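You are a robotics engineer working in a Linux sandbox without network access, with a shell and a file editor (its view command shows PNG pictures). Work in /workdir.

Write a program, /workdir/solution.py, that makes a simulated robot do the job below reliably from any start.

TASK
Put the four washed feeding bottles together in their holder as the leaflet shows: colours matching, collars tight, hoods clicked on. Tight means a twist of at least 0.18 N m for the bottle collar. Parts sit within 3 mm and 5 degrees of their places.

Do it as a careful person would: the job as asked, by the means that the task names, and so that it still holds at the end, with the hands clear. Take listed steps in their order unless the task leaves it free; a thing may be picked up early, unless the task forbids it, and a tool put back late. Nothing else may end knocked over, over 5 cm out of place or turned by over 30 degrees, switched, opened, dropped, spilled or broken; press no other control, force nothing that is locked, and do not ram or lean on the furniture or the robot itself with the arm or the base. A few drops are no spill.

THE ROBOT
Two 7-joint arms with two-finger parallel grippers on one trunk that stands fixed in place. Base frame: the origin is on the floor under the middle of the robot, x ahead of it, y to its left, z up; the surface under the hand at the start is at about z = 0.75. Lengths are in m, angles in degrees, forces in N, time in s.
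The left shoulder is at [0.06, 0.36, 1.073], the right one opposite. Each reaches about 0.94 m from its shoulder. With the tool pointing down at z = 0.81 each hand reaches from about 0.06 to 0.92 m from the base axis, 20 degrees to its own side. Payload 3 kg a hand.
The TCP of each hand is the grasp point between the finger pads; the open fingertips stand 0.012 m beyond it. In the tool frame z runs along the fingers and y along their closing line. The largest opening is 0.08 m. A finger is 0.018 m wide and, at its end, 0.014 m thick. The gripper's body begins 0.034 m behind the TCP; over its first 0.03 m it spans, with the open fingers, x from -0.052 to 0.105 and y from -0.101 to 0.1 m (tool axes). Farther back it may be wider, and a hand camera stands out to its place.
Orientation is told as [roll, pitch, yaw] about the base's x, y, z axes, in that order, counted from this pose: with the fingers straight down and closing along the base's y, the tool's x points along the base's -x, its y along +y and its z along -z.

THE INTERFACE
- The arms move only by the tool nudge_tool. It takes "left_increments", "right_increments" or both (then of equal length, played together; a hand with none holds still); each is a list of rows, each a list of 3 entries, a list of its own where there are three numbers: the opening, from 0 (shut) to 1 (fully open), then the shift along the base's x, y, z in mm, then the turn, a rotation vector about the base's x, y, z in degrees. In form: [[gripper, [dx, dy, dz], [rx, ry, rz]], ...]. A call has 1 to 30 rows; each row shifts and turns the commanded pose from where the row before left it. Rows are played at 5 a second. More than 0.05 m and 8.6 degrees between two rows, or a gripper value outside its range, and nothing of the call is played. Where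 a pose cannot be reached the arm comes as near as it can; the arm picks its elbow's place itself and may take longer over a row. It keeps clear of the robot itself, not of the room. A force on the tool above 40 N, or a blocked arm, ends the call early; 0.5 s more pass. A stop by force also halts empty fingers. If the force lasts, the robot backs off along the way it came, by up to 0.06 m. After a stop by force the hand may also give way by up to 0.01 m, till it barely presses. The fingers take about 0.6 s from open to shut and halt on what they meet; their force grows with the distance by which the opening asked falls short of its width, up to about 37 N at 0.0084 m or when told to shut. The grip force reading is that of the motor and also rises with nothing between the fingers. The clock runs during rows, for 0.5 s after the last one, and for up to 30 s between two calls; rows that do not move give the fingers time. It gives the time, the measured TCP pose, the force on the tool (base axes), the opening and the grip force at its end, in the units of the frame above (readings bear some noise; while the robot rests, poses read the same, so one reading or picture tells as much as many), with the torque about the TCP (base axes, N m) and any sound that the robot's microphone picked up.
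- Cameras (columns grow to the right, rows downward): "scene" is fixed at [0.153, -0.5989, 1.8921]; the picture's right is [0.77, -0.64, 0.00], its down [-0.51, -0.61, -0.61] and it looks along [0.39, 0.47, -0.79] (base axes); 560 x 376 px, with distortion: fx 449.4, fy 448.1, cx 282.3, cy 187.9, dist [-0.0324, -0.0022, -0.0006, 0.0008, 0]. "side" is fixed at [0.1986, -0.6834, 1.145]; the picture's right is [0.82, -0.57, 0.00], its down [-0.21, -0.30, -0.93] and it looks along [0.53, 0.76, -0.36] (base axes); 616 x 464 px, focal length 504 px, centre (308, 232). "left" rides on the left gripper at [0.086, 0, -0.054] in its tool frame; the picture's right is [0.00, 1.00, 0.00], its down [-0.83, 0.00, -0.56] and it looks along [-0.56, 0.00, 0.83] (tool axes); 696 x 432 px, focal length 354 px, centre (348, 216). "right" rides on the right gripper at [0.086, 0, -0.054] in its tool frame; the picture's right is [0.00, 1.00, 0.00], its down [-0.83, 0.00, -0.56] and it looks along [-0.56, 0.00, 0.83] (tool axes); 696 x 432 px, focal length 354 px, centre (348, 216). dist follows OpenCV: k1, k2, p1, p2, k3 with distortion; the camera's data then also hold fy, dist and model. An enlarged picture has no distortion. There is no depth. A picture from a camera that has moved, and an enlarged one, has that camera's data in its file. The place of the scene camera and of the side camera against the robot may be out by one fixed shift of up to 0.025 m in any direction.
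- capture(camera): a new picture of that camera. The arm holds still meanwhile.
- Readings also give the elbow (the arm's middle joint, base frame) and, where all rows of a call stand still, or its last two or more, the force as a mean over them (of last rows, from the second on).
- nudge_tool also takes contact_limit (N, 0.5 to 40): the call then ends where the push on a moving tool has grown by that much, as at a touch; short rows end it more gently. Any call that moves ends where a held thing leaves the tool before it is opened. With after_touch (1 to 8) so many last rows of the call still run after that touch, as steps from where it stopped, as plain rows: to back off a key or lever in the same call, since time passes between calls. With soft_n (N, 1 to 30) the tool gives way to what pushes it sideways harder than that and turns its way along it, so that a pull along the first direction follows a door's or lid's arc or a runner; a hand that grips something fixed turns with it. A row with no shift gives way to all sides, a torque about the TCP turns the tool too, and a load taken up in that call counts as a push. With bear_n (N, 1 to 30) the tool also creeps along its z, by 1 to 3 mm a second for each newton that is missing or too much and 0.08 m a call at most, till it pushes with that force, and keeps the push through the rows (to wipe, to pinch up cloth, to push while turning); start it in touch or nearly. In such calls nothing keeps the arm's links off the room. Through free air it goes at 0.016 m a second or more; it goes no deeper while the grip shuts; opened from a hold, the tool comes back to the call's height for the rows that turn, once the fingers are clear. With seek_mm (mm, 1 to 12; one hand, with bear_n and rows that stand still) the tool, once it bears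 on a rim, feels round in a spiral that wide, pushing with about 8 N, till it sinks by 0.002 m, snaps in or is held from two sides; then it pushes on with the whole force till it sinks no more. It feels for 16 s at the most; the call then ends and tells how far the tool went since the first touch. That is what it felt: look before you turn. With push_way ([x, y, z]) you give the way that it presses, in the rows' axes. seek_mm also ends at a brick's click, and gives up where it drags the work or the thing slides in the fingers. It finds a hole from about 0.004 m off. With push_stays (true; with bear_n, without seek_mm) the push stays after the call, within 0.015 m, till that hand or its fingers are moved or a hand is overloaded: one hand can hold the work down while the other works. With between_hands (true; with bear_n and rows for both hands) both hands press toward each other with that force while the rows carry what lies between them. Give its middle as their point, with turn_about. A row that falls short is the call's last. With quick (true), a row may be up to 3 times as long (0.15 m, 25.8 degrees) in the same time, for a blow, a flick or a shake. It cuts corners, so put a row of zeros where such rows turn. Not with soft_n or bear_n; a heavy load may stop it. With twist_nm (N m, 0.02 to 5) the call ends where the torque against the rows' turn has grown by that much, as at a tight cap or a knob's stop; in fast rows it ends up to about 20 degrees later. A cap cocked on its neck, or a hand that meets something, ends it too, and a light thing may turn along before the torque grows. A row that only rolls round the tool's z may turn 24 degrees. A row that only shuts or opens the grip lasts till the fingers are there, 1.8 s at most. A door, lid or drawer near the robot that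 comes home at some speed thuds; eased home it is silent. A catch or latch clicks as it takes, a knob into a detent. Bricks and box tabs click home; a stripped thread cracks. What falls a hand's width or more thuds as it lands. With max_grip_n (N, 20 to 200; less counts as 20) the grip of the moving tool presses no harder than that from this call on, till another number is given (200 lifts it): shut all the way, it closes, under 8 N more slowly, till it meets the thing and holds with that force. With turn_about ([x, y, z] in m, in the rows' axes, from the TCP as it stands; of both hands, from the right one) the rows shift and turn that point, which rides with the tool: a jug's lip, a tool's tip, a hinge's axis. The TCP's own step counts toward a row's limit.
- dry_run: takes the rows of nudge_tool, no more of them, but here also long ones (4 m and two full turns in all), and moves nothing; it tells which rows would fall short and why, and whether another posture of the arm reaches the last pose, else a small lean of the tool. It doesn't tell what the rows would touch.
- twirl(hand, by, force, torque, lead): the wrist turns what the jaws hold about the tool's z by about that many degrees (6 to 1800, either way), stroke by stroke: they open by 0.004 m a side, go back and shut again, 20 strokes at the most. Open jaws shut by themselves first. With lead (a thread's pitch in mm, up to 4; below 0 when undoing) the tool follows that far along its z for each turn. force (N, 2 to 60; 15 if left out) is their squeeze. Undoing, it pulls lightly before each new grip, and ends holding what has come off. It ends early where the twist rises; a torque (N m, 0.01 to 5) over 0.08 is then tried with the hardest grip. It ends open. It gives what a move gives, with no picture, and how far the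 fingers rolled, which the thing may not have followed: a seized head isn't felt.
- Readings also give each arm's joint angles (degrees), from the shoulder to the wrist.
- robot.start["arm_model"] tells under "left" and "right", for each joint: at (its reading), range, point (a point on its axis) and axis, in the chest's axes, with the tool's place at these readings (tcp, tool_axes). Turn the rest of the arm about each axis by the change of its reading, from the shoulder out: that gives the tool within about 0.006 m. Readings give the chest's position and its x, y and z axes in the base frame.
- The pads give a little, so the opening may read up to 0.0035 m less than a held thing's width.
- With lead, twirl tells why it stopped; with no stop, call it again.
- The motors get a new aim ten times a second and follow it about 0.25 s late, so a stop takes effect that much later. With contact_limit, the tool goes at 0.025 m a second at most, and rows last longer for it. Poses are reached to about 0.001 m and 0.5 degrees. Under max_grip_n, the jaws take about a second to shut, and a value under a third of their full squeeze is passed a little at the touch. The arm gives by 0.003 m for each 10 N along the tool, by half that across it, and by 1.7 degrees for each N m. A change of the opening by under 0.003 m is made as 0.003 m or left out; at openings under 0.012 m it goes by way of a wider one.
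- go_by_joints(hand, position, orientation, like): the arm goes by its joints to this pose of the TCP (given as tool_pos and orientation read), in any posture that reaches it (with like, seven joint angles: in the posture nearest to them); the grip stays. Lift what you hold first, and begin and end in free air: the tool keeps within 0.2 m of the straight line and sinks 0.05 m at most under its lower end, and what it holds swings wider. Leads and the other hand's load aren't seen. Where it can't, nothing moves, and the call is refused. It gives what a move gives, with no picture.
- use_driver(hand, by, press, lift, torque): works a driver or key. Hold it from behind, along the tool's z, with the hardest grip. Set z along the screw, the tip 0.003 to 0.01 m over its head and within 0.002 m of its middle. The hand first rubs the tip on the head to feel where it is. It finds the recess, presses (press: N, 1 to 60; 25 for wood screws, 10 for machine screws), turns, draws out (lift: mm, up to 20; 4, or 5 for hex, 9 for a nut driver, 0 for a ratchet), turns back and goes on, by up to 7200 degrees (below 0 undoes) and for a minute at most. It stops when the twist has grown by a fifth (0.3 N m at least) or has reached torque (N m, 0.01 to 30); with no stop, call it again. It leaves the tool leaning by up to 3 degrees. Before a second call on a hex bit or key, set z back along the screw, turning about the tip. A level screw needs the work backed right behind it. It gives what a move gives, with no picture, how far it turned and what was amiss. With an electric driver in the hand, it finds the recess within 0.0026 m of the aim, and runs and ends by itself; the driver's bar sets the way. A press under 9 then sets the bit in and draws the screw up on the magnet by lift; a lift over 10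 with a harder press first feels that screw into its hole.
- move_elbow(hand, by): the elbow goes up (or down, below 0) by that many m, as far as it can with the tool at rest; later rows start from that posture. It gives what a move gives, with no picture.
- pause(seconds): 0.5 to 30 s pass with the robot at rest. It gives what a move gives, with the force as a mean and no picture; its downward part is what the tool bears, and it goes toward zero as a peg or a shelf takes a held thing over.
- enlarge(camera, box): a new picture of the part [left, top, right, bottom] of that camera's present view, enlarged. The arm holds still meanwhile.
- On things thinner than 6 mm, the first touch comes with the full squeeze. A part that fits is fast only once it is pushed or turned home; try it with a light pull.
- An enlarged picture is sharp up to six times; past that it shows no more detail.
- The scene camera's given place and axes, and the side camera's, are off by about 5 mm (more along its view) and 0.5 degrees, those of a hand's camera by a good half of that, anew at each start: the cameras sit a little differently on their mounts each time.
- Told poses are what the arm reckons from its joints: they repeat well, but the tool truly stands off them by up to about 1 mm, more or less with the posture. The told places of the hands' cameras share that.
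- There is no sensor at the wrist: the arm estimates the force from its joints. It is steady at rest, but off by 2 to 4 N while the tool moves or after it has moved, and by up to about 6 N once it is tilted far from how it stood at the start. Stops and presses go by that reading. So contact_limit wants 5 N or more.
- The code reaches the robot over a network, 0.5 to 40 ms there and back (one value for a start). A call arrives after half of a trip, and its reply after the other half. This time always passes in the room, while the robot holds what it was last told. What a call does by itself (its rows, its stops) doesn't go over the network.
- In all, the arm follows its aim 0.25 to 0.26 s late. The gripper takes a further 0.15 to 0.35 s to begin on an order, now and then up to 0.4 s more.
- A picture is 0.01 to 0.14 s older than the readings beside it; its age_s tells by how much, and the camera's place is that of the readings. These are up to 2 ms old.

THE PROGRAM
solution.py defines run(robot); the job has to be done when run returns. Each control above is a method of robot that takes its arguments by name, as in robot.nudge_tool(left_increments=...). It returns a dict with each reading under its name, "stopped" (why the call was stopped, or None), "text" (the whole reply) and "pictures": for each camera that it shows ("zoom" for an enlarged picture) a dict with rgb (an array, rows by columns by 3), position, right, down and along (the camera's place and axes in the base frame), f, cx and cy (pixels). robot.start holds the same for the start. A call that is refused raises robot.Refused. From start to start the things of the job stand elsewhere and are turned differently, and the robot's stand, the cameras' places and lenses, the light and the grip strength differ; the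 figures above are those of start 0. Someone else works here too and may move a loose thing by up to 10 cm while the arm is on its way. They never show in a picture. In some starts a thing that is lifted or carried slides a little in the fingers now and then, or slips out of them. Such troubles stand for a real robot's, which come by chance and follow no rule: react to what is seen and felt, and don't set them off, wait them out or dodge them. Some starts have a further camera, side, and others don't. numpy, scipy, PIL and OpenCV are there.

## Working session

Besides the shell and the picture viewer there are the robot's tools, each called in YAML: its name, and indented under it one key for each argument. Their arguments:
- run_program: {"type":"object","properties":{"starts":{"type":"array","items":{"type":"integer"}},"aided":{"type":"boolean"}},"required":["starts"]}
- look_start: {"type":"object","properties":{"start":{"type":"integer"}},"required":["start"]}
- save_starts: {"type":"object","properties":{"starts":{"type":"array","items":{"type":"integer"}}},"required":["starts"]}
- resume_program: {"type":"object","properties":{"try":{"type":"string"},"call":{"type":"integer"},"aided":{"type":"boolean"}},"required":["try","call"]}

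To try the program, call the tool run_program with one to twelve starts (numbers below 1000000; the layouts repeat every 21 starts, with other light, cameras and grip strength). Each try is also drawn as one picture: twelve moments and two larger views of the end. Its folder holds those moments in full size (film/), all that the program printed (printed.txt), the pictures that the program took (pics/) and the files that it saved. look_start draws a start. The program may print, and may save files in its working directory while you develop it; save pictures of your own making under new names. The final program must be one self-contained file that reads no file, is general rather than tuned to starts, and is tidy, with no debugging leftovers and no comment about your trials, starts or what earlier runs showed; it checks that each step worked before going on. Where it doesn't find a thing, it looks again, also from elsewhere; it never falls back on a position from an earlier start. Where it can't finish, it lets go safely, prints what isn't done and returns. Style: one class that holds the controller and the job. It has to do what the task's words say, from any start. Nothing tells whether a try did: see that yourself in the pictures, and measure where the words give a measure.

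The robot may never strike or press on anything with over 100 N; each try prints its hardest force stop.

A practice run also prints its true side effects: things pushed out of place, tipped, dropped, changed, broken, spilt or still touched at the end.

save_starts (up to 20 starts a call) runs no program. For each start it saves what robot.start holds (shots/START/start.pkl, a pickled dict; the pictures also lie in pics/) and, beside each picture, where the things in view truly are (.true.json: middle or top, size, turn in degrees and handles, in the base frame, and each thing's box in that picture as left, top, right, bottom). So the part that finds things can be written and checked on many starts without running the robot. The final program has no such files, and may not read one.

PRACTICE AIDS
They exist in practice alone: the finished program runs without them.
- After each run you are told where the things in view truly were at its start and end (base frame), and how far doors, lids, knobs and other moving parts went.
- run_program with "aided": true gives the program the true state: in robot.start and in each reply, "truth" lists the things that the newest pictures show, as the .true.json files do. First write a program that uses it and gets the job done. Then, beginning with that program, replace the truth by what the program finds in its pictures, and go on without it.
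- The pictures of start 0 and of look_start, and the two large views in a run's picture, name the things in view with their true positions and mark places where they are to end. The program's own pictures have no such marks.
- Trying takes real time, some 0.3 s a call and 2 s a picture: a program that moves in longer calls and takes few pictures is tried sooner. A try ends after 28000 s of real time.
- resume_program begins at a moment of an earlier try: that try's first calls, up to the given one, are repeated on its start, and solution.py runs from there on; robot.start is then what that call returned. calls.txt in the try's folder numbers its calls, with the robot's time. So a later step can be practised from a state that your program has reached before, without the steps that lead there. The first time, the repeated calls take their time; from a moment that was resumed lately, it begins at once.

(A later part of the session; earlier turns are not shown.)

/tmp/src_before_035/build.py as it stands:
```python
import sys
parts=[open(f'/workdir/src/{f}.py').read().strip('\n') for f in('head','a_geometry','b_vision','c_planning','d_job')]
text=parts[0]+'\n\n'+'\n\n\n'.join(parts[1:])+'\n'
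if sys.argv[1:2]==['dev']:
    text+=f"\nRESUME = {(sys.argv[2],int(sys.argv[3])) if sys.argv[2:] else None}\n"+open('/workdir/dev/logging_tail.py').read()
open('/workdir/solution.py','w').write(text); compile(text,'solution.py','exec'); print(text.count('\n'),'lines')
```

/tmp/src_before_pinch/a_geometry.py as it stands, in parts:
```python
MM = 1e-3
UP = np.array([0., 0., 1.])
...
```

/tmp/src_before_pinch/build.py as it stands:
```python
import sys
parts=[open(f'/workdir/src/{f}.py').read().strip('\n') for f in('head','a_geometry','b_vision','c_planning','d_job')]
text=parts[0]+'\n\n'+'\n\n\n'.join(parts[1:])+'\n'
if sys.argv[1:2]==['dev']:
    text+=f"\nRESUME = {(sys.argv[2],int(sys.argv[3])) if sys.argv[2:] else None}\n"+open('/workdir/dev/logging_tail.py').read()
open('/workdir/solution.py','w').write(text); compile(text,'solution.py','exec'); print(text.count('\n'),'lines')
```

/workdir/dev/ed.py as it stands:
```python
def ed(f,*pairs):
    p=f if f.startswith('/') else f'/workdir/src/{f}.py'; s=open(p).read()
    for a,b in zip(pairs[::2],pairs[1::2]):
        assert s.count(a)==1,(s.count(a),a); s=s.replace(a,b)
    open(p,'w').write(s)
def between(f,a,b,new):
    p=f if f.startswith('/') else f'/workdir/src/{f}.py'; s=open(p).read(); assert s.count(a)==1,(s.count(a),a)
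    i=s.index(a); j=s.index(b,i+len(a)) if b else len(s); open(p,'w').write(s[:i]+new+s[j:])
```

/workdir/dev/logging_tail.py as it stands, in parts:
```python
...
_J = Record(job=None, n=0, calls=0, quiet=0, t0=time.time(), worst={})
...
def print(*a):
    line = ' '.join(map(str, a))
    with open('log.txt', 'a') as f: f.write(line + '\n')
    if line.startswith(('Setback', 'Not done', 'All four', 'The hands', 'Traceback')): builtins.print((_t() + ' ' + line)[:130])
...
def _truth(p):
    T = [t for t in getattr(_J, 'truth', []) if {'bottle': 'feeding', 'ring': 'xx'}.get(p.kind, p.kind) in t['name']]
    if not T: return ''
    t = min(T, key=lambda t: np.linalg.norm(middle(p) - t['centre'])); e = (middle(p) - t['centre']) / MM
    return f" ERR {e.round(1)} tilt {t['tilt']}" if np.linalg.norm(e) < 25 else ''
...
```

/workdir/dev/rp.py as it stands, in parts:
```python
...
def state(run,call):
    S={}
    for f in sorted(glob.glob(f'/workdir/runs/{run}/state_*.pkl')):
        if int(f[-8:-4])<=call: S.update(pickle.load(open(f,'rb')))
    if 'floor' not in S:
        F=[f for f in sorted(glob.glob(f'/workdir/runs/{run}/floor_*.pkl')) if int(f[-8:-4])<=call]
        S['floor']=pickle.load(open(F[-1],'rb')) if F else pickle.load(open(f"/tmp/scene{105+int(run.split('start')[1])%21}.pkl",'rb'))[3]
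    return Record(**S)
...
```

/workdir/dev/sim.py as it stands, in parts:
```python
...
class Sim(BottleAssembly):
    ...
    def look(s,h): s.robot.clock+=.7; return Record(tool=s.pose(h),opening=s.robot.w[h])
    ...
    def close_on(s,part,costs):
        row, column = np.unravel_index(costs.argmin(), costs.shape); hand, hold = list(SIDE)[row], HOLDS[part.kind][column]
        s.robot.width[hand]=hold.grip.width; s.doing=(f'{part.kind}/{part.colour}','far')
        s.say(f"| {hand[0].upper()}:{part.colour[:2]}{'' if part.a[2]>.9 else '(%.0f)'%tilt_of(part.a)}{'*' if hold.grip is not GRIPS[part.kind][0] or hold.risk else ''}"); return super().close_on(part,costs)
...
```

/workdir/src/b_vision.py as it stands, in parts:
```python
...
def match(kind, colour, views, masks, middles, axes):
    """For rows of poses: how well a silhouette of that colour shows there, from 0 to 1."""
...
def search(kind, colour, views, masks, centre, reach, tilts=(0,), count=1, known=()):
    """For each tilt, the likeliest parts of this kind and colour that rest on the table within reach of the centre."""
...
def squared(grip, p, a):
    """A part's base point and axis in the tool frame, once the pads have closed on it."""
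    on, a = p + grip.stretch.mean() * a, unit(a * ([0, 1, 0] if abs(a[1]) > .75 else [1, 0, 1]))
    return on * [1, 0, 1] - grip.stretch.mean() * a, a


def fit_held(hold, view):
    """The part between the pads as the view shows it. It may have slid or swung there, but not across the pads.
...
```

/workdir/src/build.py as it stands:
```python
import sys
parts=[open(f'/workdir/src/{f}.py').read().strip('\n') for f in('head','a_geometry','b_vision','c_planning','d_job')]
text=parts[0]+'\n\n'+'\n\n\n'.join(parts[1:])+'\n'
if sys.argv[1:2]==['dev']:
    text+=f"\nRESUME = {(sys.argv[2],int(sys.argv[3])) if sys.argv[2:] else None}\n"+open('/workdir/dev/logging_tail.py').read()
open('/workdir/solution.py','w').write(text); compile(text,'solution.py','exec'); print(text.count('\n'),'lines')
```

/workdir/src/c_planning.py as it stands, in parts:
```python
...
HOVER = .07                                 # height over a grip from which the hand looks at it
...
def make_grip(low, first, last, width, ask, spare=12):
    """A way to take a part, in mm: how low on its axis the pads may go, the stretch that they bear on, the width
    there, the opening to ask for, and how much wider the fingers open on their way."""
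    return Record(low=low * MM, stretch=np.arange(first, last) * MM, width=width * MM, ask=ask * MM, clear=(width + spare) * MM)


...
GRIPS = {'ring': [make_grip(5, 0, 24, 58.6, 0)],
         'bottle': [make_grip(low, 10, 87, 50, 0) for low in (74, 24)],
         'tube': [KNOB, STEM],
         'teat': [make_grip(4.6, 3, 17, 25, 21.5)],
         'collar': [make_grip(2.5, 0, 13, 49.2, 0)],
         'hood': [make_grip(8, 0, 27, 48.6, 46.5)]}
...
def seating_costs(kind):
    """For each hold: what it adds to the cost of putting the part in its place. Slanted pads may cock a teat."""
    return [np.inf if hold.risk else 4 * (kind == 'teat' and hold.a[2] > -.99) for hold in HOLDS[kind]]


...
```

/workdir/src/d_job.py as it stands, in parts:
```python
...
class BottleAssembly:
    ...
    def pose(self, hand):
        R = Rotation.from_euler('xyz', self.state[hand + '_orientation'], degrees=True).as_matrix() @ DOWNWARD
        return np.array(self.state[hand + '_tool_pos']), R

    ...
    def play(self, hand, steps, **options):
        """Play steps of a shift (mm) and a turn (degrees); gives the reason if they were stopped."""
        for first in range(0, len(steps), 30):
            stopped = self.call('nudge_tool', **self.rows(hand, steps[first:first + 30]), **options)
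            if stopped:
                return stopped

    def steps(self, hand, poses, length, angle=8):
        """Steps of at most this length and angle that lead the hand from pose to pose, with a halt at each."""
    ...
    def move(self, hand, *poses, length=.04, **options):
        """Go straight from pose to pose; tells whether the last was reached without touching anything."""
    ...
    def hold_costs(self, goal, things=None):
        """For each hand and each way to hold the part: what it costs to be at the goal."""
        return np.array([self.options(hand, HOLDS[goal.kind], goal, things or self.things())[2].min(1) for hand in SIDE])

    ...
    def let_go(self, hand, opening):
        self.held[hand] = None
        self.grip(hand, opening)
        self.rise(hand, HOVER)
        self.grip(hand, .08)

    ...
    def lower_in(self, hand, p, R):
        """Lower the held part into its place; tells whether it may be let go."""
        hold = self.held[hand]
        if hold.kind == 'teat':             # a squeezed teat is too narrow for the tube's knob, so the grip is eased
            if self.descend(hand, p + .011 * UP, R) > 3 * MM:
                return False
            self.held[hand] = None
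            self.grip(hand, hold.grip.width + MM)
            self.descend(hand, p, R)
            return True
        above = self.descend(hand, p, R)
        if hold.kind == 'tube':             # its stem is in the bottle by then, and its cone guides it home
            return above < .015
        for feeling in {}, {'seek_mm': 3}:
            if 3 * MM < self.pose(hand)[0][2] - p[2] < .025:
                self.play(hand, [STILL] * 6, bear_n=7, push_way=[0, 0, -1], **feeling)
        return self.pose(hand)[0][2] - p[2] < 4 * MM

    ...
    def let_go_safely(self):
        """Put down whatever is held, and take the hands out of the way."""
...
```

```bash
cd /workdir; cat > /tmp/st.py <<'EOF'
import glob,re,collections
for f in sorted(glob.glob('/workdir/runs/04[02]_*/log.txt')):
    kind=None
    L=open(f).read().split('\n'); tr={int(l.split()[0]):l for l in open(f.replace('log.txt','trace.txt'))}
    out=[]
    for i,l in enumerate(L):
        m=re.match(r'\[(\d+) t\d+\]    seen teat',l)
        if m:
            c=int(m.group(1)); seq=[tr[k].split()[-2:] for k in range(c-3,c+3) if k in tr]
            seq=[f'{float(a)*1e3:.1f}/{b}' for a,b in seq if float(a)<.03]
            nxt=[x for x in L[i+1:i+4] if 'held d' in x or '   lost' in x][:1]
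            out.append(' '.join(seq)+(' STOP' if 'left the tool' in L[i-1] else '')+(' LOST' if nxt and '   lost' in nxt[0] else ''))
    print(f.split('/')[-2]); print('\n'.join('    '+o for o in out))
EOF
python3 /tmp/st.py; cat dev/_survey_only* 2>/dev/null | head -5; ls dev
```

```text
040_start336
    21.8/3.8 21.8/3.5 21.8/3.6
    18.0/17.3 25.5/0.2 22.4/2.6 22.4/2.7 STOP
    17.7/16.4 22.1/2.3 22.1/2.1 22.1/1.6 STOP
    21.8/3.3 21.8/3.3 21.8/3.5
040_start340
    22.8/3.6 22.4/2.4 22.4/2.7
    22.4/2.0 22.0/3.8 22.0/3.4 22.0/3.1 STOP
    22.4/2.1 22.4/2.6 22.4/2.1
    22.4/2.6 22.4/1.9 22.4/1.8
040_start341
    
    22.2/2.4 22.2/1.9 22.2/2.7
    22.3/2.5 22.3/3.2 22.3/2.5
    22.1/2.7 22.0/2.4 22.0/2.1
    22.7/4.4 22.0/2.5 22.0/2.8
040_start342
    22.2/3.4 22.2/2.3 22.2/2.9
    21.5/3.8 21.5/4.1 21.5/4.1 21.5/3.6 STOP
    21.9/2.6 21.8/2.8 21.8/2.9
040_start344
    22.5/1.4 22.5/1.3 22.5/1.5
    22.2/2.8 22.2/2.4 22.2/2.1
    22.0/2.6 22.0/2.6 22.0/2.2
    22.7/2.5 22.7/2.2 22.7/2.4
040_start345
    17.0/22.4 22.0/3.4 22.0/3.4 22.0/2.3 STOP
    22.0/3.5 22.0/3.6 22.0/2.9
    20.5/5.9 20.5/5.8 20.5/6.6 20.5/5.8 STOP
    20.8/5.5 20.8/5.0 20.8/5.3 20.8/5.7 STOP
040_start348

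040_start349
    22.0/2.0 22.0/2.3 22.0/2.1
    22.0/3.0 22.0/2.9 22.0/3.2
    22.0/2.4 22.0/3.4 22.0/2.6
    22.3/3.4 22.3/2.8 22.3/2.8
040_start351
    21.8/4.0 21.8/4.2 21.8/3.8
    21.8/2.5 21.8/2.5 21.8/2.0
    20.4/6.3 20.0/5.5 20.0/5.4 20.0/5.8 20.0/5.6 20.0/5.9 STOP
    22.2/2.1 22.2/2.2 22.2/2.5
040_start356
    17.8/17.8 18.9/21.9 19.8/24.2 18.6/20.4 21.5/0.0 21.5/0.1 STOP LOST
    17.7/18.0 22.1/2.3 22.1/2.1 22.1/2.3 STOP
    21.1/4.7 21.0/4.2 21.0/4.5 21.0/4.1 STOP
    22.0/2.7 22.0/2.5 22.0/2.0
042_start358
    22.3/2.7 22.3/2.8 22.3/2.2
    22.3/2.9 22.3/2.8 22.3/2.4
    22.3/2.6 22.3/3.3 22.3/2.8
    22.5/3.4 22.3/2.9 22.3/2.5
042_start359

042_start360
    17.9/15.0 21.8/0.0 18.5/16.8 21.6/0.0 STOP LOST
    18.2/15.3 18.5/15.5 18.8/16.8 22.1/3.7 21.6/0.1 21.6/0.0 STOP LOST
    21.8/3.5 21.8/3.5 21.8/3.6
    21.6/1.6 22.4/2.5 22.4/3.4 22.4/2.8 STOP
    21.8/3.8 21.6/3.3 21.6/3.7
    18.2/16.2 22.4/2.6 22.4/2.7 22.4/2.7 STOP
042_start362
    17.5/18.8 19.9/2.7 22.0/2.1 22.0/2.4 22.0/2.7 STOP
    18.3/21.5 22.3/3.6 22.1/3.1 22.1/2.8 STOP
    21.1/3.9 21.0/3.7 21.0/3.7 21.0/4.4 STOP
    21.9/2.7 21.9/2.3 21.9/2.9
042_start363
    22.3/2.3 22.5/2.3 22.3/3.0 22.3/2.5 STOP
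    22.1/2.6 22.1/3.1 22.1/2.8
    22.1/3.1 22.1/3.3 22.1/2.5
    22.1/3.3 22.1/2.2 22.1/2.8 22.1/2.7 STOP
042_start364
    22.3/3.0 22.3/2.4 22.3/2.5
    
    22.1/2.8 22.1/3.0 22.1/3.3
    21.4/3.1 21.4/3.4 21.4/3.1 21.4/3.2 STOP
    21.6/3.5 21.6/4.4 21.6/3.5
042_start366
    18.6/15.6 22.6/3.2 22.6/3.4 22.6/3.2 STOP
    22.1/2.2 22.2/3.3 22.2/2.8
    22.1/3.3 21.8/0.0 21.8/0.0 LOST
    22.6/2.0 22.6/2.7 22.6/2.6
    22.4/2.7 22.4/2.2 22.4/2.3
042_start367
    22.0/3.9 22.0/3.0 22.0/2.9
    22.0/2.9 22.0/3.3 22.0/2.7
    22.3/2.7 22.3/2.6 22.3/2.6
    22.3/2.8 22.3/2.5 22.3/2.6
042_start369
    
    22.4/2.9 22.4/2.4 22.4/3.2
    22.1/2.3 22.1/2.0 22.1/2.3
    22.4/2.1 22.4/2.5 22.4/2.1
    22.1/2.8 22.1/3.6 22.1/2.7
042_start370
    22.3/2.5 22.1/2.4 22.1/2.0
    22.1/3.0 22.8/4.7 22.1/3.3
    22.1/2.0 21.8/2.3 21.8/2.6
    22.3/2.8 22.3/2.9 22.3/3.3
042_start376
    21.8/1.8 21.8/2.7 21.8/2.7 21.8/3.1 STOP
    22.2/2.8 22.2/2.4 22.2/2.8
    21.5/0.7 22.2/2.6 22.2/2.6 22.2/2.4 STOP
    21.1/0.1 21.1/0.1 21.1/0.0 LOST
    21.8/2.5 21.8/2.4 21.8/2.7
042_start377
    21.4/3.6 21.4/3.3 21.4/2.9 21.4/3.1 STOP
    22.3/2.6 22.3/2.3 22.3/1.9
    21.6/4.3 21.6/4.6 21.6/3.7 21.6/3.8 STOP
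    21.9/2.6 21.8/2.3 21.8/2.6
STOP_AT
SURVEY_ONLY.off
_t.py
cal0.py
data.py
e1.py
e10.py
e11.py
e12.py
e13.py
e14.py
e15.py
e16.py
e17.py
e18.py
e2.py
e3.py
e4.py
e5.py
e6.py
e7.py
e8.py
e9.py
ed.py
hard.py
hard2.py
hard3.py
kin.py
logging_tail.py
measure.py
montage.py
rp.py
scn.py
sh.py
sh.sh
sheet.py
sim.py
solution_clean_v1.py
sv
sv.py
svall.py
t.py
t6.py
teatset.py
top.py
truth.py
tubeset.py
vcore.py
vs.py
vt.py
xlib.py
xvis.py
```

```bash
cd /workdir; cat > dev/SURVEY_ONLY <<'EOF'
grip = GRIPS['teat'][0]
asks = [21.5, 19.5, 18, 16.5, .01]
for k, part in enumerate([p for p in job.loose if p.kind == 'teat']):
    try:
        costs = job.hold_costs(part) + seating_costs('teat')
        if costs.min() > 8: continue
        grip.ask = .0215
        hand, hold = job.close_on(part, costs)
        p, R = job.pose(hand)
        job.grip(hand, grip.clear)
        base, a = squared(hold.grip, (part.p - p) @ R, part.a @ R)
        for n in range(10):
            ask = asks[(n + k) % 5] * MM; c0 = _J.calls; seq = []
            job.grip(hand, ask); seq.append((_J.calls - c0, job.state[hand + '_gripper_width'], job.state[hand + '_grasp_force']))
            st = job.play(hand, job.steps(hand, [(p + HOVER * UP, R)], .02)); seq.append((bool(st), job.state[hand + '_gripper_width'], job.state[hand + '_grasp_force']))
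            info = ''
            if n < 5 and not st:
                view = job.look(hand); got = fit_held(Record(**vars(hold) | dict(colour=part.colour, p=base, a=a)), view); job.inhand = [got]
                info = f'call {_J.calls} q{got.quality:.2f} d{(((got.p - view.tool[0]) @ view.tool[1] - base) / MM).round(1)}' + _truth(got)
            print('TRIAL', round(ask / MM, 1), seq, info)
            job.move(hand, (p + .01 * UP, R), length=.02); job.move(hand, (p + .0005 * UP, R), length=.004, contact_limit=7)
            job.grip(hand, grip.clear); job.move(hand, (p, R), contact_limit=7)
            if st or seq[-1][2] < 1: break
        job.let_go(hand, grip.clear)
    except RuntimeError as e: print('ERROR', e); job.let_go_safely()
EOF
rm dev/STOP_AT; python3 src/build.py dev
```

```text
2071 lines
```

run_program:
  starts: [360,326,366,376,345,362]
  aided: true

```text
start 360: the program ran to its end; ended at 351 s after 247 calls; force stops 0; side effects: none; picture: runs/043_start360/film.png
truly, at the start (base frame, m): bottle holder middle [0.657, 0.031, 0.767], turned -91.0 degrees; feeding bottle middle [0.631, 0.445, 0.814], turned 156.0 degrees; vent tube middle [0.4, 0.464, 0.765], turned 56.0 degrees; rubber teat middle [0.433, -0.226, 0.777], turned -8.0 degrees; feeding bottle middle [0.436, 0.324, 0.814], turned -155.0 degrees; vent tube middle [0.541, 0.456, 0.77], turned 51.0 degrees; rubber teat middle [0.491, -0.211, 0.777], turned 11.0 degrees; feeding bottle middle [0.709, 0.347, 0.814], turned 33.0 degrees; vent tube middle [0.623, 0.383, 0.77], turned 13.0 degrees; rubber teat middle [0.648, -0.194, 0.777], turned -48.0 degrees; feeding bottle middle [0.53, 0.374, 0.814], turned -83.0 degrees; vent tube middle [0.792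, 0.355, 0.791], turned 31.0 degrees; rubber teat middle [0.734, -0.163, 0.777], turned 73.0 degrees; bottle collar middle [0.556, -0.271, 0.768], turned 171.0 degrees; bottle hood middle [0.76, -0.351, 0.779], turned -55.0 degrees; bottle collar middle [0.753, -0.266, 0.766], turned -71.0 degrees
truly, at the end (base frame, m): bottle holder middle [0.657, 0.031, 0.767], turned -91.0 degrees; feeding bottle middle [0.631, 0.445, 0.814], turned 156.0 degrees; vent tube middle [0.4, 0.464, 0.765], turned 56.0 degrees; rubber teat middle [0.433, -0.226, 0.777], turned -14.0 degrees; feeding bottle middle [0.436, 0.324, 0.814], turned -155.0 degrees; vent tube middle [0.541, 0.456, 0.77], turned 51.0 degrees; rubber teat middle [0.492, -0.212, 0.777], turned 15.0 degrees; feeding bottle middle [0.709, 0.347, 0.814], turned 33.0 degrees; vent tube middle [0.623, 0.383, 0.77], turned 13.0 degrees; rubber teat middle [0.647, -0.194, 0.777], turned -45.0 degrees; feeding bottle middle [0.53, 0.374, 0.814], turned -83.0 degrees; vent tube middle [0.792, 0.355, 0.791], turned 31.0 degrees; rubber teat middle [0.734, -0.163, 0.777], turned 75.0 degrees; bottle collar middle [0.556, -0.271, 0.768], turned 171.0 degrees; bottle hood middle [0.761, -0.351, 0.778], turned -55.0 degrees; bottle collar middle [0.753, -0.266, 0.766], turned -71.0 degrees

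start 326: the program ran to its end; ended at 366 s after 250 calls; force stops 1, the hardest at 40 N; side effects: none; picture: runs/043_start326/film.png
truly, at the start (base frame, m): bottle holder middle [0.641, -0.023, 0.767], turned -80.0 degrees; feeding bottle middle [0.63, 0.306, 0.814], turned -92.0 degrees; vent tube middle [0.42, 0.322, 0.765], turned -94.0 degrees; rubber teat middle [0.425, -0.267, 0.775], turned -99.0 degrees; feeding bottle middle [0.552, 0.27, 0.814], turned 91.0 degrees; vent tube middle [0.459, 0.366, 0.768], turned -93.0 degrees; rubber teat middle [0.601, -0.247, 0.777], turned 118.0 degrees; feeding bottle middle [0.747, 0.319, 0.814], turned 133.0 degrees; vent tube middle [0.663, 0.415, 0.766], turned -54.0 degrees; rubber teat middle [0.626, -0.32, 0.777], turned 61.0 degrees; feeding bottle middle [0.538, 0.341, 0.814], turned -86.0 degrees; vent tube middle [0.687, 0.229, 0.77], turned 143.0 degrees; rubber teat middle [0.741, -0.254, 0.777], turned -98.0 degrees; bottle collar middle [0.583, -0.473, 0.764], turned -97.0 degrees; bottle hood middle [0.868, -0.412, 0.773], turned -34.0 degrees; bottle collar middle [0.715, -0.359, 0.768], turned 111.0 degrees
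truly, at the end (base frame, m): bottle holder middle [0.641, -0.023, 0.767], turned -80.0 degrees; feeding bottle middle [0.63, 0.306, 0.814], turned -92.0 degrees; vent tube middle [0.42, 0.322, 0.765], turned -94.0 degrees; rubber teat middle [0.425, -0.273, 0.775], turned -87.0 degrees; feeding bottle middle [0.552, 0.27, 0.814], turned 91.0 degrees; vent tube middle [0.459, 0.366, 0.768], turned -93.0 degrees; rubber teat middle [0.69, -0.274, 0.777], turned 110.0 degrees; feeding bottle middle [0.747, 0.319, 0.814], turned 133.0 degrees; vent tube middle [0.663, 0.415, 0.766], turned -54.0 degrees; rubber teat middle [0.628, -0.317, 0.777], turned 75.0 degrees; feeding bottle middle [0.538, 0.341, 0.814], turned -86.0 degrees; vent tube middle [0.687, 0.229, 0.77], turned 143.0 degrees; rubber teat middle [0.742, -0.254, 0.777], turned -90.0 degrees; bottle collar middle [0.583, -0.473, 0.764], turned -97.0 degrees; bottle hood middle [0.868, -0.412, 0.773], turned -34.0 degrees; bottle collar middle [0.716, -0.359, 0.768], turned 111.0 degrees

start 366: the program ran to its end; ended at 515 s after 377 calls; force stops 0; side effects: none; picture: runs/043_start366/film.png
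truly, at the start (base frame, m): bottle holder middle [0.73, -0.022, 0.767], turned -95.0 degrees; feeding bottle middle [0.655, 0.292, 0.814], turned -32.0 degrees; vent tube middle [0.749, 0.22, 0.77], turned 39.0 degrees; rubber teat middle [0.565, -0.238, 0.777], turned -90.0 degrees; feeding bottle middle [0.57, 0.283, 0.814], turned -87.0 degrees; vent tube middle [0.654, 0.197, 0.807], turned -87.0 degrees; rubber teat middle [0.645, -0.238, 0.777], turned -90.0 degrees; feeding bottle middle [0.8, 0.34, 0.814], turned 97.0 degrees; vent tube middle [0.55, 0.345, 0.77], turned -166.0 degrees; rubber teat middle [0.681, -0.472, 0.769], turned -132.0 degrees; feeding bottle middle [0.665, 0.376, 0.814], turned 140.0 degrees; vent tube middle [0.906, 0.188, 0.762], turned 77.0 degrees; rubber teat middle [0.854, -0.242, 0.775], turned 136.0 degrees; bottle collar middle [0.645, -0.315, 0.768], turned -90.0 degrees; bottle hood middle [0.828, -0.442, 0.78], turned -131.0 degrees; bottle collar middle [0.835, -0.308, 0.768], turned 1.0 degrees
truly, at the end (base frame, m): bottle holder middle [0.73, -0.022, 0.767], turned -95.0 degrees; feeding bottle middle [0.655, 0.292, 0.814], turned -32.0 degrees; vent tube middle [0.749, 0.22, 0.77], turned 39.0 degrees; rubber teat middle [0.564, -0.238, 0.777], turned -90.0 degrees; feeding bottle middle [0.57, 0.283, 0.814], turned -87.0 degrees; vent tube middle [0.654, 0.197, 0.807], turned -87.0 degrees; rubber teat middle [0.648, -0.238, 0.777], turned -88.0 degrees; feeding bottle middle [0.8, 0.34, 0.814], turned 97.0 degrees; vent tube middle [0.55, 0.345, 0.77], turned -166.0 degrees; rubber teat middle [0.679, -0.468, 0.769], turned -135.0 degrees; feeding bottle middle [0.665, 0.376, 0.814], turned 140.0 degrees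; vent tube middle [0.906, 0.188, 0.762], turned 77.0 degrees; rubber teat middle [0.854, -0.242, 0.774], turned 132.0 degrees; bottle collar middle [0.645, -0.315, 0.768], turned -90.0 degrees; bottle hood middle [0.828, -0.442, 0.78], turned -131.0 degrees; bottle collar middle [0.835, -0.308, 0.768], turned 1.0 degrees

start 376: the program ran to its end; ended at 518 s after 379 calls; force stops 0; side effects: none; picture: runs/043_start376/film.png
truly, at the start (base frame, m): bottle holder middle [0.702, -0.076, 0.767], turned -81.0 degrees; feeding bottle middle [0.706, 0.311, 0.814], turned 102.0 degrees; vent tube middle [0.59, 0.337, 0.765], turned -17.0 degrees; rubber teat middle [0.565, -0.288, 0.777], turned -90.0 degrees; feeding bottle middle [0.565, 0.243, 0.814], turned -90.0 degrees; vent tube middle [0.625, 0.348, 0.766], turned -13.0 degrees; rubber teat middle [0.675, -0.287, 0.777], turned 84.0 degrees; feeding bottle middle [0.779, 0.241, 0.814], turned 74.0 degrees; vent tube middle [0.685, 0.224, 0.77], turned -46.0 degrees; rubber teat middle [0.737, -0.287, 0.777], turned -84.0 degrees; feeding bottle middle [0.65, 0.22, 0.814], turned 25.0 degrees; vent tube middle [0.847, 0.103, 0.791], turned 122.0 degrees; rubber teat middle [0.812, -0.264, 0.777], turned -174.0 degrees; bottle collar middle [0.715, -0.371, 0.768], turned 61.0 degrees; bottle hood middle [0.93, -0.397, 0.773], turned 97.0 degrees; bottle collar middle [0.805, -0.365, 0.768], turned -90.0 degrees
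truly, at the end (base frame, m): bottle holder middle [0.702, -0.076, 0.767], turned -81.0 degrees; feeding bottle middle [0.706, 0.311, 0.814], turned 102.0 degrees; vent tube middle [0.59, 0.337, 0.765], turned -17.0 degrees; rubber teat middle [0.565, -0.287, 0.777], turned -94.0 degrees; feeding bottle middle [0.565, 0.243, 0.814], turned -90.0 degrees; vent tube middle [0.625, 0.348, 0.766], turned -13.0 degrees; rubber teat middle [0.676, -0.287, 0.777], turned 75.0 degrees; feeding bottle middle [0.779, 0.241, 0.814], turned 74.0 degrees; vent tube middle [0.685, 0.224, 0.77], turned -46.0 degrees; rubber teat middle [0.739, -0.287, 0.777], turned -75.0 degrees; feeding bottle middle [0.65, 0.22, 0.814], turned 25.0 degrees; vent tube middle [0.847, 0.103, 0.791], turned 122.0 degrees; rubber teat middle [0.813, -0.264, 0.777], turned -165.0 degrees; bottle collar middle [0.715, -0.37, 0.768], turned 61.0 degrees; bottle hood middle [0.93, -0.397, 0.773], turned 97.0 degrees; bottle collar middle [0.805, -0.365, 0.768], turned -90.0 degrees

start 345: the program ran to its end; ended at 480 s after 355 calls; force stops 1, the hardest at 40 N; side effects: none; picture: runs/043_start345/film.png
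truly, at the start (base frame, m): bottle holder middle [0.73, -0.021, 0.767], turned -95.0 degrees; feeding bottle middle [0.655, 0.292, 0.814], turned -32.0 degrees; vent tube middle [0.749, 0.22, 0.77], turned 39.0 degrees; rubber teat middle [0.565, -0.238, 0.777], turned -90.0 degrees; feeding bottle middle [0.57, 0.283, 0.814], turned -87.0 degrees; vent tube middle [0.654, 0.197, 0.807], turned -87.0 degrees; rubber teat middle [0.645, -0.238, 0.777], turned -90.0 degrees; feeding bottle middle [0.8, 0.34, 0.814], turned 98.0 degrees; vent tube middle [0.549, 0.345, 0.77], turned -166.0 degrees; rubber teat middle [0.681, -0.472, 0.769], turned -132.0 degrees; feeding bottle middle [0.664, 0.377, 0.814], turned 140.0 degrees; vent tube middle [0.906, 0.189, 0.762], turned 77.0 degrees; rubber teat middle [0.854, -0.241, 0.775], turned 136.0 degrees; bottle collar middle [0.645, -0.315, 0.768], turned -90.0 degrees; bottle hood middle [0.828, -0.442, 0.78], turned -131.0 degrees; bottle collar middle [0.835, -0.308, 0.768], turned 1.0 degrees
truly, at the end (base frame, m): bottle holder middle [0.73, -0.021, 0.767], turned -95.0 degrees; feeding bottle middle [0.655, 0.292, 0.814], turned -32.0 degrees; vent tube middle [0.749, 0.22, 0.77], turned 39.0 degrees; rubber teat middle [0.566, -0.238, 0.777], turned -89.0 degrees; feeding bottle middle [0.57, 0.283, 0.814], turned -87.0 degrees; vent tube middle [0.654, 0.197, 0.807], turned -87.0 degrees; rubber teat middle [0.647, -0.237, 0.777], turned -90.0 degrees; feeding bottle middle [0.8, 0.34, 0.814], turned 98.0 degrees; vent tube middle [0.549, 0.345, 0.77], turned -166.0 degrees; rubber teat middle [0.681, -0.471, 0.769], turned -135.0 degrees; feeding bottle middle [0.664, 0.377, 0.814], turned 140.0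 degrees; vent tube middle [0.906, 0.189, 0.762], turned 77.0 degrees; rubber teat middle [0.857, -0.241, 0.774], turned 134.0 degrees; bottle collar middle [0.645, -0.315, 0.768], turned -90.0 degrees; bottle hood middle [0.828, -0.442, 0.78], turned -131.0 degrees; bottle collar middle [0.835, -0.308, 0.768], turned 1.0 degrees

start 362: the program ran to its end; ended at 445 s after 318 calls; force stops 0; side effects: none; picture: runs/043_start362/film.png
truly, at the start (base frame, m): bottle holder middle [0.613, 0.084, 0.767], turned -95.0 degrees; feeding bottle middle [0.48, 0.493, 0.814], turned 56.0 degrees; vent tube middle [0.405, 0.437, 0.77], turned -49.0 degrees; rubber teat middle [0.465, -0.131, 0.777], turned -31.0 degrees; feeding bottle middle [0.401, 0.362, 0.814], turned 95.0 degrees; vent tube middle [0.578, 0.391, 0.77], turned 104.0 degrees; rubber teat middle [0.505, -0.322, 0.777], turned -91.0 degrees; feeding bottle middle [0.662, 0.422, 0.814], turned 75.0 degrees; vent tube middle [0.608, 0.314, 0.77], turned -7.0 degrees; rubber teat middle [0.575, -0.138, 0.777], turned -90.0 degrees; feeding bottle middle [0.506, 0.345, 0.814], turned -30.0 degrees; vent tube middle [0.712, 0.32, 0.767], turned -121.0 degrees; rubber teat middle [0.808, -0.293, 0.769], turned -11.0 degrees; bottle collar middle [0.495, -0.215, 0.768], turned -90.0 degrees; bottle hood middle [0.814, -0.21, 0.773], turned -72.0 degrees; bottle collar middle [0.655, -0.215, 0.768], turned -90.0 degrees
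truly, at the end (base frame, m): bottle holder middle [0.613, 0.084, 0.767], turned -95.0 degrees; feeding bottle middle [0.48, 0.493, 0.814], turned 56.0 degrees; vent tube middle [0.405, 0.437, 0.77], turned -49.0 degrees; rubber teat middle [0.463, -0.131, 0.777], turned -45.0 degrees; feeding bottle middle [0.401, 0.362, 0.814], turned 95.0 degrees; vent tube middle [0.578, 0.391, 0.77], turned 104.0 degrees; rubber teat middle [0.504, -0.323, 0.777], turned -106.0 degrees; feeding bottle middle [0.662, 0.422, 0.814], turned 75.0 degrees; vent tube middle [0.608, 0.314, 0.77], turned -7.0 degrees; rubber teat middle [0.576, -0.136, 0.777], turned -105.0 degrees; feeding bottle middle [0.506, 0.345, 0.814], turned -30.0 degrees; vent tube middle [0.712, 0.32, 0.767], turned -121.0 degrees; rubber teat middle [0.775, -0.31, 0.761], turned -79.0 degrees; bottle collar middle [0.495, -0.215, 0.768], turned -90.0 degrees; bottle hood middle [0.814, -0.21, 0.773], turned -72.0 degrees; bottle collar middle [0.655, -0.215, 0.768], turned -90.0 degrees
```

```bash
cd /workdir; for r in runs/043_*; do echo $r; grep -E "TRIAL|ERROR|seen teat" $r/log.txt | sed 's/ tool .*//; s/False/-/g' | cut -c1-130 | sed -n 1,11p; done | head -80; python3 - <<'EOF'
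import glob,re,collections,numpy as np
S=collections.defaultdict(list)
for f in glob.glob('/workdir/runs/043_*/log.txt'):
    for l in open(f):
        m=re.match(r'TRIAL (\S+) (\[.*?\]) ?(.*)',l)
        if m:
            a,b=eval(m.group(2)); q=re.search(r' q(\S+)',m.group(3)); e=re.search(r'ERR \[(.*?)\]',m.group(3))
            S[m.group(1)].append((a[0],a[1]*1e3,a[2],b[0],b[1]*1e3,b[2],float(q.group(1)) if q else np.nan,np.linalg.norm(np.array(e.group(1).split(),float)[:2]) if e else np.nan))
for k,v in sorted(S.items()):
    v=np.array(v,float); print(k,len(v),'mean',np.nanmean(v,0).round(2),'lost',((v[:,3]>0)|(v[:,5]<1)).sum(),'min f',v[:,5].min())
EOF
```

```text
runs/043_start326
[51 t98]    seen teat/amber [ 626.8 -319.5  759.1] t1 q0.61 moved [ 0.9  0.7 -0. ]  ERR [ 1.  -0.6  0.8] tilt 0
TRIAL 21.5 [(2, 0.0224, 2.8), (-, 0.022, 2.1)] call 57 q0.62 d[-0.3  0.1 -0.1] ERR [0.9 0.2 0.8] tilt 0
TRIAL 19.5 [(1, 0.0202, 5.5), (True, 0.0192, 0.0)] 
ERROR the right hand was stopped in row 4 (right hand): the force on the
[73 t132]    seen teat/amber [ 601.3 -247.2  759.2] t1 q0.02 moved [0.3 0.3 0. ] 
ERROR the amber teat is not where it was
[87 t156]    seen teat/amber [ 433.3 -267.1  758.4] t26 q0.72 moved [-0.4  0.6  0. ]  ERR [0.1 0.1 0.3] tilt 27
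TRIAL 18.0 [(1, 0.0196, 8.4), (-, 0.0196, 7.8)] call 92 q0.60 d[0.6 0.  0.1] ERR [-0.7 -0.1  0.8] tilt 26
TRIAL 16.5 [(1, 0.0186, 11.1), (-, 0.0186, 11.1)] call 100 q0.51 d[-0.   0.   0.4] ERR [-0.9  0.4  0.2] tilt 27
TRIAL 0.0 [(1, 0.0164, 28.7), (-, 0.0164, 28.8)] call 108 q0.36 d[-0.   0.1 -0.4] ERR [-0.2  0.6  0.9] tilt 27
TRIAL 21.5 [(1, 0.0222, 2.7), (-, 0.0222, 2.7)] call 116 q0.55 d[-0.5  0.1 -0.3] ERR [0.1 0.2 0.5] tilt 27
runs/043_start345
[50 t99]    seen teat/amber [ 681.3 -471.8  750.5] t0 q0.69 moved [ 0.5 -0.7 -0. ]  ERR [0.3 0.3 0.2] tilt 0
TRIAL 21.5 [(2, 0.022, 2.7), (-, 0.0222, 3.9)] call 56 q0.66 d[-0.  -0.3  0.1] ERR [0.3 0.6 0.2] tilt 0
TRIAL 19.5 [(2, 0.0187, 9.4), (-, 0.0187, 9.0)] call 65 q0.65 d[-0.7 -0.1 -1.6] ERR [ 0.6 -0.6  1.3] tilt 0
TRIAL 18.0 [(2, 0.0177, 14.4), (-, 0.0177, 14.6)] call 74 q0.60 d[-0.8 -0.3 -0.9] ERR [-0.   0.   0.7] tilt 0
TRIAL 16.5 [(1, 0.018, 13.2), (-, 0.018, 13.2)] call 82 q0.64 d[-0.6 -0.3 -0.5] ERR [0.9 0.  0.4] tilt 0
TRIAL 0.0 [(1, 0.0155, 42.9), (-, 0.0155, 42.6)] call 90 q0.57 d[-0.  -0.1 -1.1] ERR [ 0.8 -0.   1.1] tilt 0
TRIAL 21.5 [(2, 0.022, 0.1), (-, 0.0213, 0.0)] 
[115 t181]    seen teat/amber [ 565.6 -237.7  758.9] t0 q0.58 moved [ 0.9 -0.9  0.1]  ERR [0.6 0.2 0.7] tilt 0
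TRIAL 19.5 [(2, 0.019, 9.9), (-, 0.019, 10.3)] call 121 q0.72 d[ 0.2 -0.2  0.7] ERR [ 0.5  0.3 -0.2] tilt 0
TRIAL 18.0 [(4, 0.0163, 32.7), (-, 0.0163, 32.7)] call 132 q0.64 d[ 0.7 -0.1  0.2] ERR [ 0.8 -0.1  0.2] tilt 2
TRIAL 16.5 [(1, 0.0185, 13.2), (-, 0.018, 15.5)] call 140 q0.70 d[-0.4 -0.2  0.7] ERR [ 1.  -0.5  0.6] tilt 0
runs/043_start360
[50 t99]    seen teat/amber [ 432.8 -225.7  759. ] t1 q0.62 moved [ 0.5 -0.8 -0.1]  ERR [0.1 0.3 0.8] tilt 0
TRIAL 21.5 [(2, 0.0216, 3.1), (-, 0.021, 0.1)] call 56 q0.05 d[-0.1  0.  -0.1]
[75 t138]    seen teat/amber [ 646.8 -193.4  759.2] t0 q0.67 moved [-0.5 -0.6 -0.1]  ERR [-1.3  0.6  0.9] tilt 0
TRIAL 19.5 [(4, 0.0171, 19.1), (-, 0.0171, 19.1)] call 83 q0.65 d[0.4 0.  0.1] ERR [-1.9  0.9  0.6] tilt 0
TRIAL 18.0 [(1, 0.0196, 6.8), (-, 0.0196, 6.6)] call 91 q0.59 d[ 0.3 -0.1  0. ] ERR [-1.   1.1  0.8] tilt 0
TRIAL 16.5 [(1, 0.0188, 8.8), (-, 0.0188, 10.0)] call 99 q0.53 d[ 0.2 -0.2  0.3] ERR [-1.5  1.2  0.9] tilt 2
TRIAL 0.0 [(1, 0.0165, 25.2), (-, 0.0165, 25.1)] call 107 q0.63 d[ 0.5 -0.1  0. ] ERR [-1.5  0.8  1.1] tilt 1
TRIAL 21.5 [(3, 0.0218, 3.4), (True, 0.0179, 14.3)] 
[133 t209]    seen teat/amber [ 489.9 -210.6  758.9] t1 q0.61 moved [-0.2 -1.1 -0.1]  ERR [-1.4  1.3  0.6] tilt 0
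TRIAL 18.0 [(1, 0.0199, 6.5), (-, 0.0196, 6.8)] call 138 q0.56 d[ 0.1 -0.3 -0.2] ERR [-1.6  0.1  1.6] tilt 0
TRIAL 16.5 [(1, 0.0188, 9.7), (-, 0.0188, 9.7)] call 146 q0.56 d[ 0.1 -0.3 -0.9] ERR [-1.7  0.4  0.6] tilt 1
runs/043_start362
[50 t98]    seen teat/amber [ 505.4 -322.   758.9] t0 q0.63 moved [ 1.4 -0.3 -0.1]  ERR [1.6 1.1 0.7] tilt 0
TRIAL 21.5 [(2, 0.0221, 2.7), (-, 0.0221, 3.0)] call 56 q0.66 d[-0.6 -0.3  0.3] ERR [0.5 0.3 1.2] tilt 0
TRIAL 19.5 [(2, 0.0204, 5.5), (-, 0.0204, 5.6)] call 65 q0.69 d[ 0.1 -0.1 -0.2] ERR [0.4 0.5 1.2] tilt 0
TRIAL 18.0 [(4, 0.0161, 30.2), (-, 0.0161, 31.1)] call 76 q0.54 d[ 0.8 -0.1 -0.2] ERR [1.1 0.6 1.5] tilt 1
TRIAL 16.5 [(1, 0.0183, 11.3), (-, 0.0183, 10.8)] call 84 q0.55 d[ 1.4  0.  -0.3] ERR [ 0.6 -0.2  0.9] tilt 0
TRIAL 0.0 [(1, 0.0159, 33.0), (-, 0.0159, 33.4)] call 92 q0.50 d[ 1.7 -0.1  0.7] ERR [1.2 0.4 1.5] tilt 0
TRIAL 21.5 [(2, 0.0213, 3.8), (-, 0.0211, 3.7)] 
TRIAL 19.5 [(2, 0.0203, 5.5), (-, 0.0203, 4.9)] 
TRIAL 18.0 [(4, 0.0164, 25.9), (-, 0.0164, 25.6)] 
TRIAL 16.5 [(1, 0.0184, 10.5), (-, 0.0184, 11.3)] 
TRIAL 0.0 [(1, 0.0159, 32.8), (-, 0.0159, 32.7)] 
runs/043_start366
[50 t98]    seen teat/amber [ 565.7 -237.6  759.4] t1 q0.60 moved [0.2 0.6 0.1]  ERR [0.9 0.4 1.1] tilt 0
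TRIAL 21.5 [(1, 0.0226, 2.8), (-, 0.0226, 2.5)] call 55 q0.67 d[-0.  -0.3  0.3] ERR [ 0.6 -0.1  1.1] tilt 0
TRIAL 19.5 [(1, 0.0211, 4.7), (-, 0.0211, 4.6)] call 63 q0.69 d[ 0.2 -0.1 -0.2] ERR [ 0.7 -0.1  1.1] tilt 0
TRIAL 18.0 [(1, 0.0202, 7.0), (-, 0.0202, 6.9)] call 71 q0.67 d[ 0.2 -0.1 -0.1] ERR [ 1.  -0.3  0.5] tilt 0
TRIAL 16.5 [(1, 0.0194, 9.2), (-, 0.0194, 9.3)] call 79 q0.61 d[ 0.3 -0.3 -0.1] ERR [0.5 0.6 0.8] tilt 1
TRIAL 0.0 [(1, 0.0163, 27.7), (-, 0.0163, 28.6)] call 87 q0.51 d[ 0.3 -0.2 -0.2] ERR [1.  0.5 0.5] tilt 0
TRIAL 21.5 [(1, 0.0224, 2.4), (-, 0.0224, 2.3)] 
TRIAL 19.5 [(1, 0.0211, 4.8), (-, 0.0211, 4.4)] 
TRIAL 18.0 [(1, 0.0203, 6.0), (-, 0.0203, 6.4)] 
TRIAL 16.5 [(1, 0.0195, 8.2), (-, 0.0195, 8.4)] 
TRIAL 0.0 [(1, 0.0163, 28.6), (-, 0.0163, 28.1)] 
runs/043_start376
[50 t97]    seen teat/amber [ 565.9 -287.2  758.6] t1 q0.55 moved [ 1.3 -0.   0.2]  ERR [ 1.1 -0.2  0.4] tilt 1
TRIAL 21.5 [(1, 0.0218, 3.3), (-, 0.0218, 3.1)] call 55 q0.64 d[ 0.4 -0.2 -0.3] ERR [1.7 0.3 1.1] tilt 1
TRIAL 19.5 [(2, 0.0207, 5.5), (-, 0.0207, 5.2)] call 64 q0.65 d[-0.7 -0.3 -0.5] ERR [1.1 0.3 0.8] tilt 0
TRIAL 18.0 [(1, 0.0199, 8.1), (-, 0.0199, 8.2)] call 72 q0.65 d[-0.9 -0.1 -0.3] ERR [1.  0.1 0.9] tilt 0
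TRIAL 16.5 [(1, 0.0187, 10.8), (-, 0.0187, 10.4)] call 80 q0.58 d[-0.4 -0.3 -0.6] ERR [1.4 0.1 0.8] tilt 1
TRIAL 0.0 [(1, 0.0156, 41.0), (-, 0.0156, 40.7)] call 88 q0.47 d[ 0.  -0.  -0.8] ERR [2.2 0.6 1.6] tilt 0
TRIAL 21.5 [(1, 0.0222, 2.7), (-, 0.0222, 3.0)] 
TRIAL 19.5 [(1, 0.0207, 5.6), (-, 0.0207, 5.6)] 
TRIAL 18.0 [(1, 0.0199, 8.2), (-, 0.0199, 8.4)] 
TRIAL 16.5 [(1, 0.0191, 10.6), (-, 0.0187, 10.1)] 
TRIAL 0.0 [(1, 0.0156, 40.6), (-, 0.0156, 41.0)] 
0.0 35 mean [ 1.   15.99 34.03  0.   15.98 33.99  0.51  1.22] lost 0 min f 24.2
16.5 36 mean [ 1.   18.81 10.93  0.03 18.5  10.39  0.58  1.09] lost 1 min f 0.1
18.0 35 mean [ 1.8  18.9  13.99  0.   18.83 13.99  0.55  1.15] lost 0 min f 5.4
19.5 34 mean [ 1.65 19.94  7.94  0.03 19.95  6.56  0.57  1.02] lost 2 min f 0.0
21.5 38 mean [ 1.55 21.89  3.38  0.08 21.66  3.2   0.54  0.77] lost 6 min f 0.0
```

```bash
cd /workdir; mv dev/SURVEY_ONLY dev/teat_trials.off; cat > dev/_t.py <<'EOF'
exec(open('/workdir/dev/ed.py').read())
ed('c_planning','make_grip(4.6, 3, 17, 25, 21.5)','make_grip(4.6, 3, 17, 25, 15.5)')
ed('d_job','p + .011 * UP, R) > 3 * MM','p + .012 * UP, R) > 3 * MM')
EOF
./py dev/_t.py; grep -n "STEP\|Setback" runs/042_start362/log.txt | head -20; echo collar > dev/STOP_AT
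```

```text
10:[57 t111] STEP bottle wall 356 cpu 48
20:[83 t156] STEP bottle wall 441 cpu 55
30:[109 t194] STEP bottle wall 516 cpu 61
40:[135 t231] STEP bottle wall 594 cpu 65
50:[161 t266] STEP tube wall 668 cpu 69
60:[194 t334] STEP tube wall 802 cpu 91
71:Setback: the holder is not where it was
78:[270 t474] STEP tube wall 1195 cpu 171
86:Setback: the holder is not where it was
94:[342 t615] STEP tube wall 1547 cpu 224
102:Setback: the holder is not where it was
110:[414 t754] STEP tube wall 1809 cpu 276
118:Setback: the holder is not where it was
125:[487 t895] STEP tube wall 2039 cpu 328
135:[519 t969] STEP tube wall 2138 cpu 345
143:[544 t1021] STEP tube wall 2216 cpu 362
155:[579 t1084] STEP tube wall 2319 cpu 374
164:[608 t1158] STEP tube wall 2501 cpu 463
174:[640 t1208] STEP teat wall 2590 cpu 470
186:[671 t1255] STEP teat wall 2680 cpu 476
```

```bash
cd /workdir; python3 src/build.py dev 042_start362 194
```

```text
2071 lines
```

resume_program:
  try: "042_start362"
  call: 194
  aided: true

```text
start 362: the program ran to its end; ended at 821 s after 273 calls; force stops 0; side effects: none; picture: runs/044_start362/film.png
truly, at the start (base frame, m): bottle holder middle [0.613, 0.084, 0.767], turned -95.0 degrees; feeding bottle middle [0.48, 0.493, 0.814], turned 56.0 degrees; vent tube middle [0.405, 0.437, 0.77], turned -49.0 degrees; rubber teat middle [0.465, -0.131, 0.777], turned -31.0 degrees; feeding bottle middle [0.401, 0.362, 0.814], turned 95.0 degrees; vent tube middle [0.578, 0.391, 0.77], turned 104.0 degrees; rubber teat middle [0.505, -0.322, 0.777], turned -91.0 degrees; feeding bottle middle [0.662, 0.422, 0.814], turned 75.0 degrees; vent tube middle [0.608, 0.314, 0.77], turned -7.0 degrees; rubber teat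 middle [0.575, -0.138, 0.777], turned -90.0 degrees; feeding bottle middle [0.506, 0.345, 0.814], turned -30.0 degrees; vent tube middle [0.712, 0.32, 0.767], turned -121.0 degrees; rubber teat middle [0.808, -0.293, 0.769], turned -11.0 degrees; bottle collar middle [0.495, -0.215, 0.768], turned -90.0 degrees; bottle hood middle [0.814, -0.21, 0.773], turned -72.0 degrees; bottle collar middle [0.655, -0.215, 0.768], turned -90.0 degrees
truly, at the end (base frame, m): bottle holder middle [0.613, 0.073, 0.767], turned -88.0 degrees; feeding bottle middle [0.608, 0.19, 0.816], turned 56.0 degrees; vent tube middle [0.614, 0.034, 0.847], turned 52.0 degrees; rubber teat middle [0.613, 0.034, 0.894], turned -39.0 degrees; feeding bottle middle [0.611, 0.112, 0.816], turned 110.0 degrees; vent tube middle [0.608, 0.189, 0.847], turned 122.0 degrees; rubber teat middle [0.61, 0.112, 0.894], turned -83.0 degrees; feeding bottle middle [0.614, 0.034, 0.816], turned 75.0 degrees; vent tube middle [0.61, 0.112, 0.847], turned 134.0 degrees; rubber teat middle [0.608, 0.189, 0.894], turned -87.0 degrees; feeding bottle middle [0.617, -0.044, 0.816], turned -30.0 degrees; vent tube middle [0.617, -0.044, 0.847], turned -71.0 degrees; rubber teat middle [0.617, -0.044, 0.894], turned -11.0 degrees; bottle collar middle [0.495, -0.215, 0.768], turned -90.0 degrees; bottle hood middle [0.814, -0.21, 0.773], turned -72.0 degrees; bottle collar middle [0.655, -0.215, 0.768], turned -90.0 degrees
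[467 t821] Traceback (most recent call last):
  File "solution.py", line 2069, in run
    try: job.run()
         ~~~~~~~^^
  File
```

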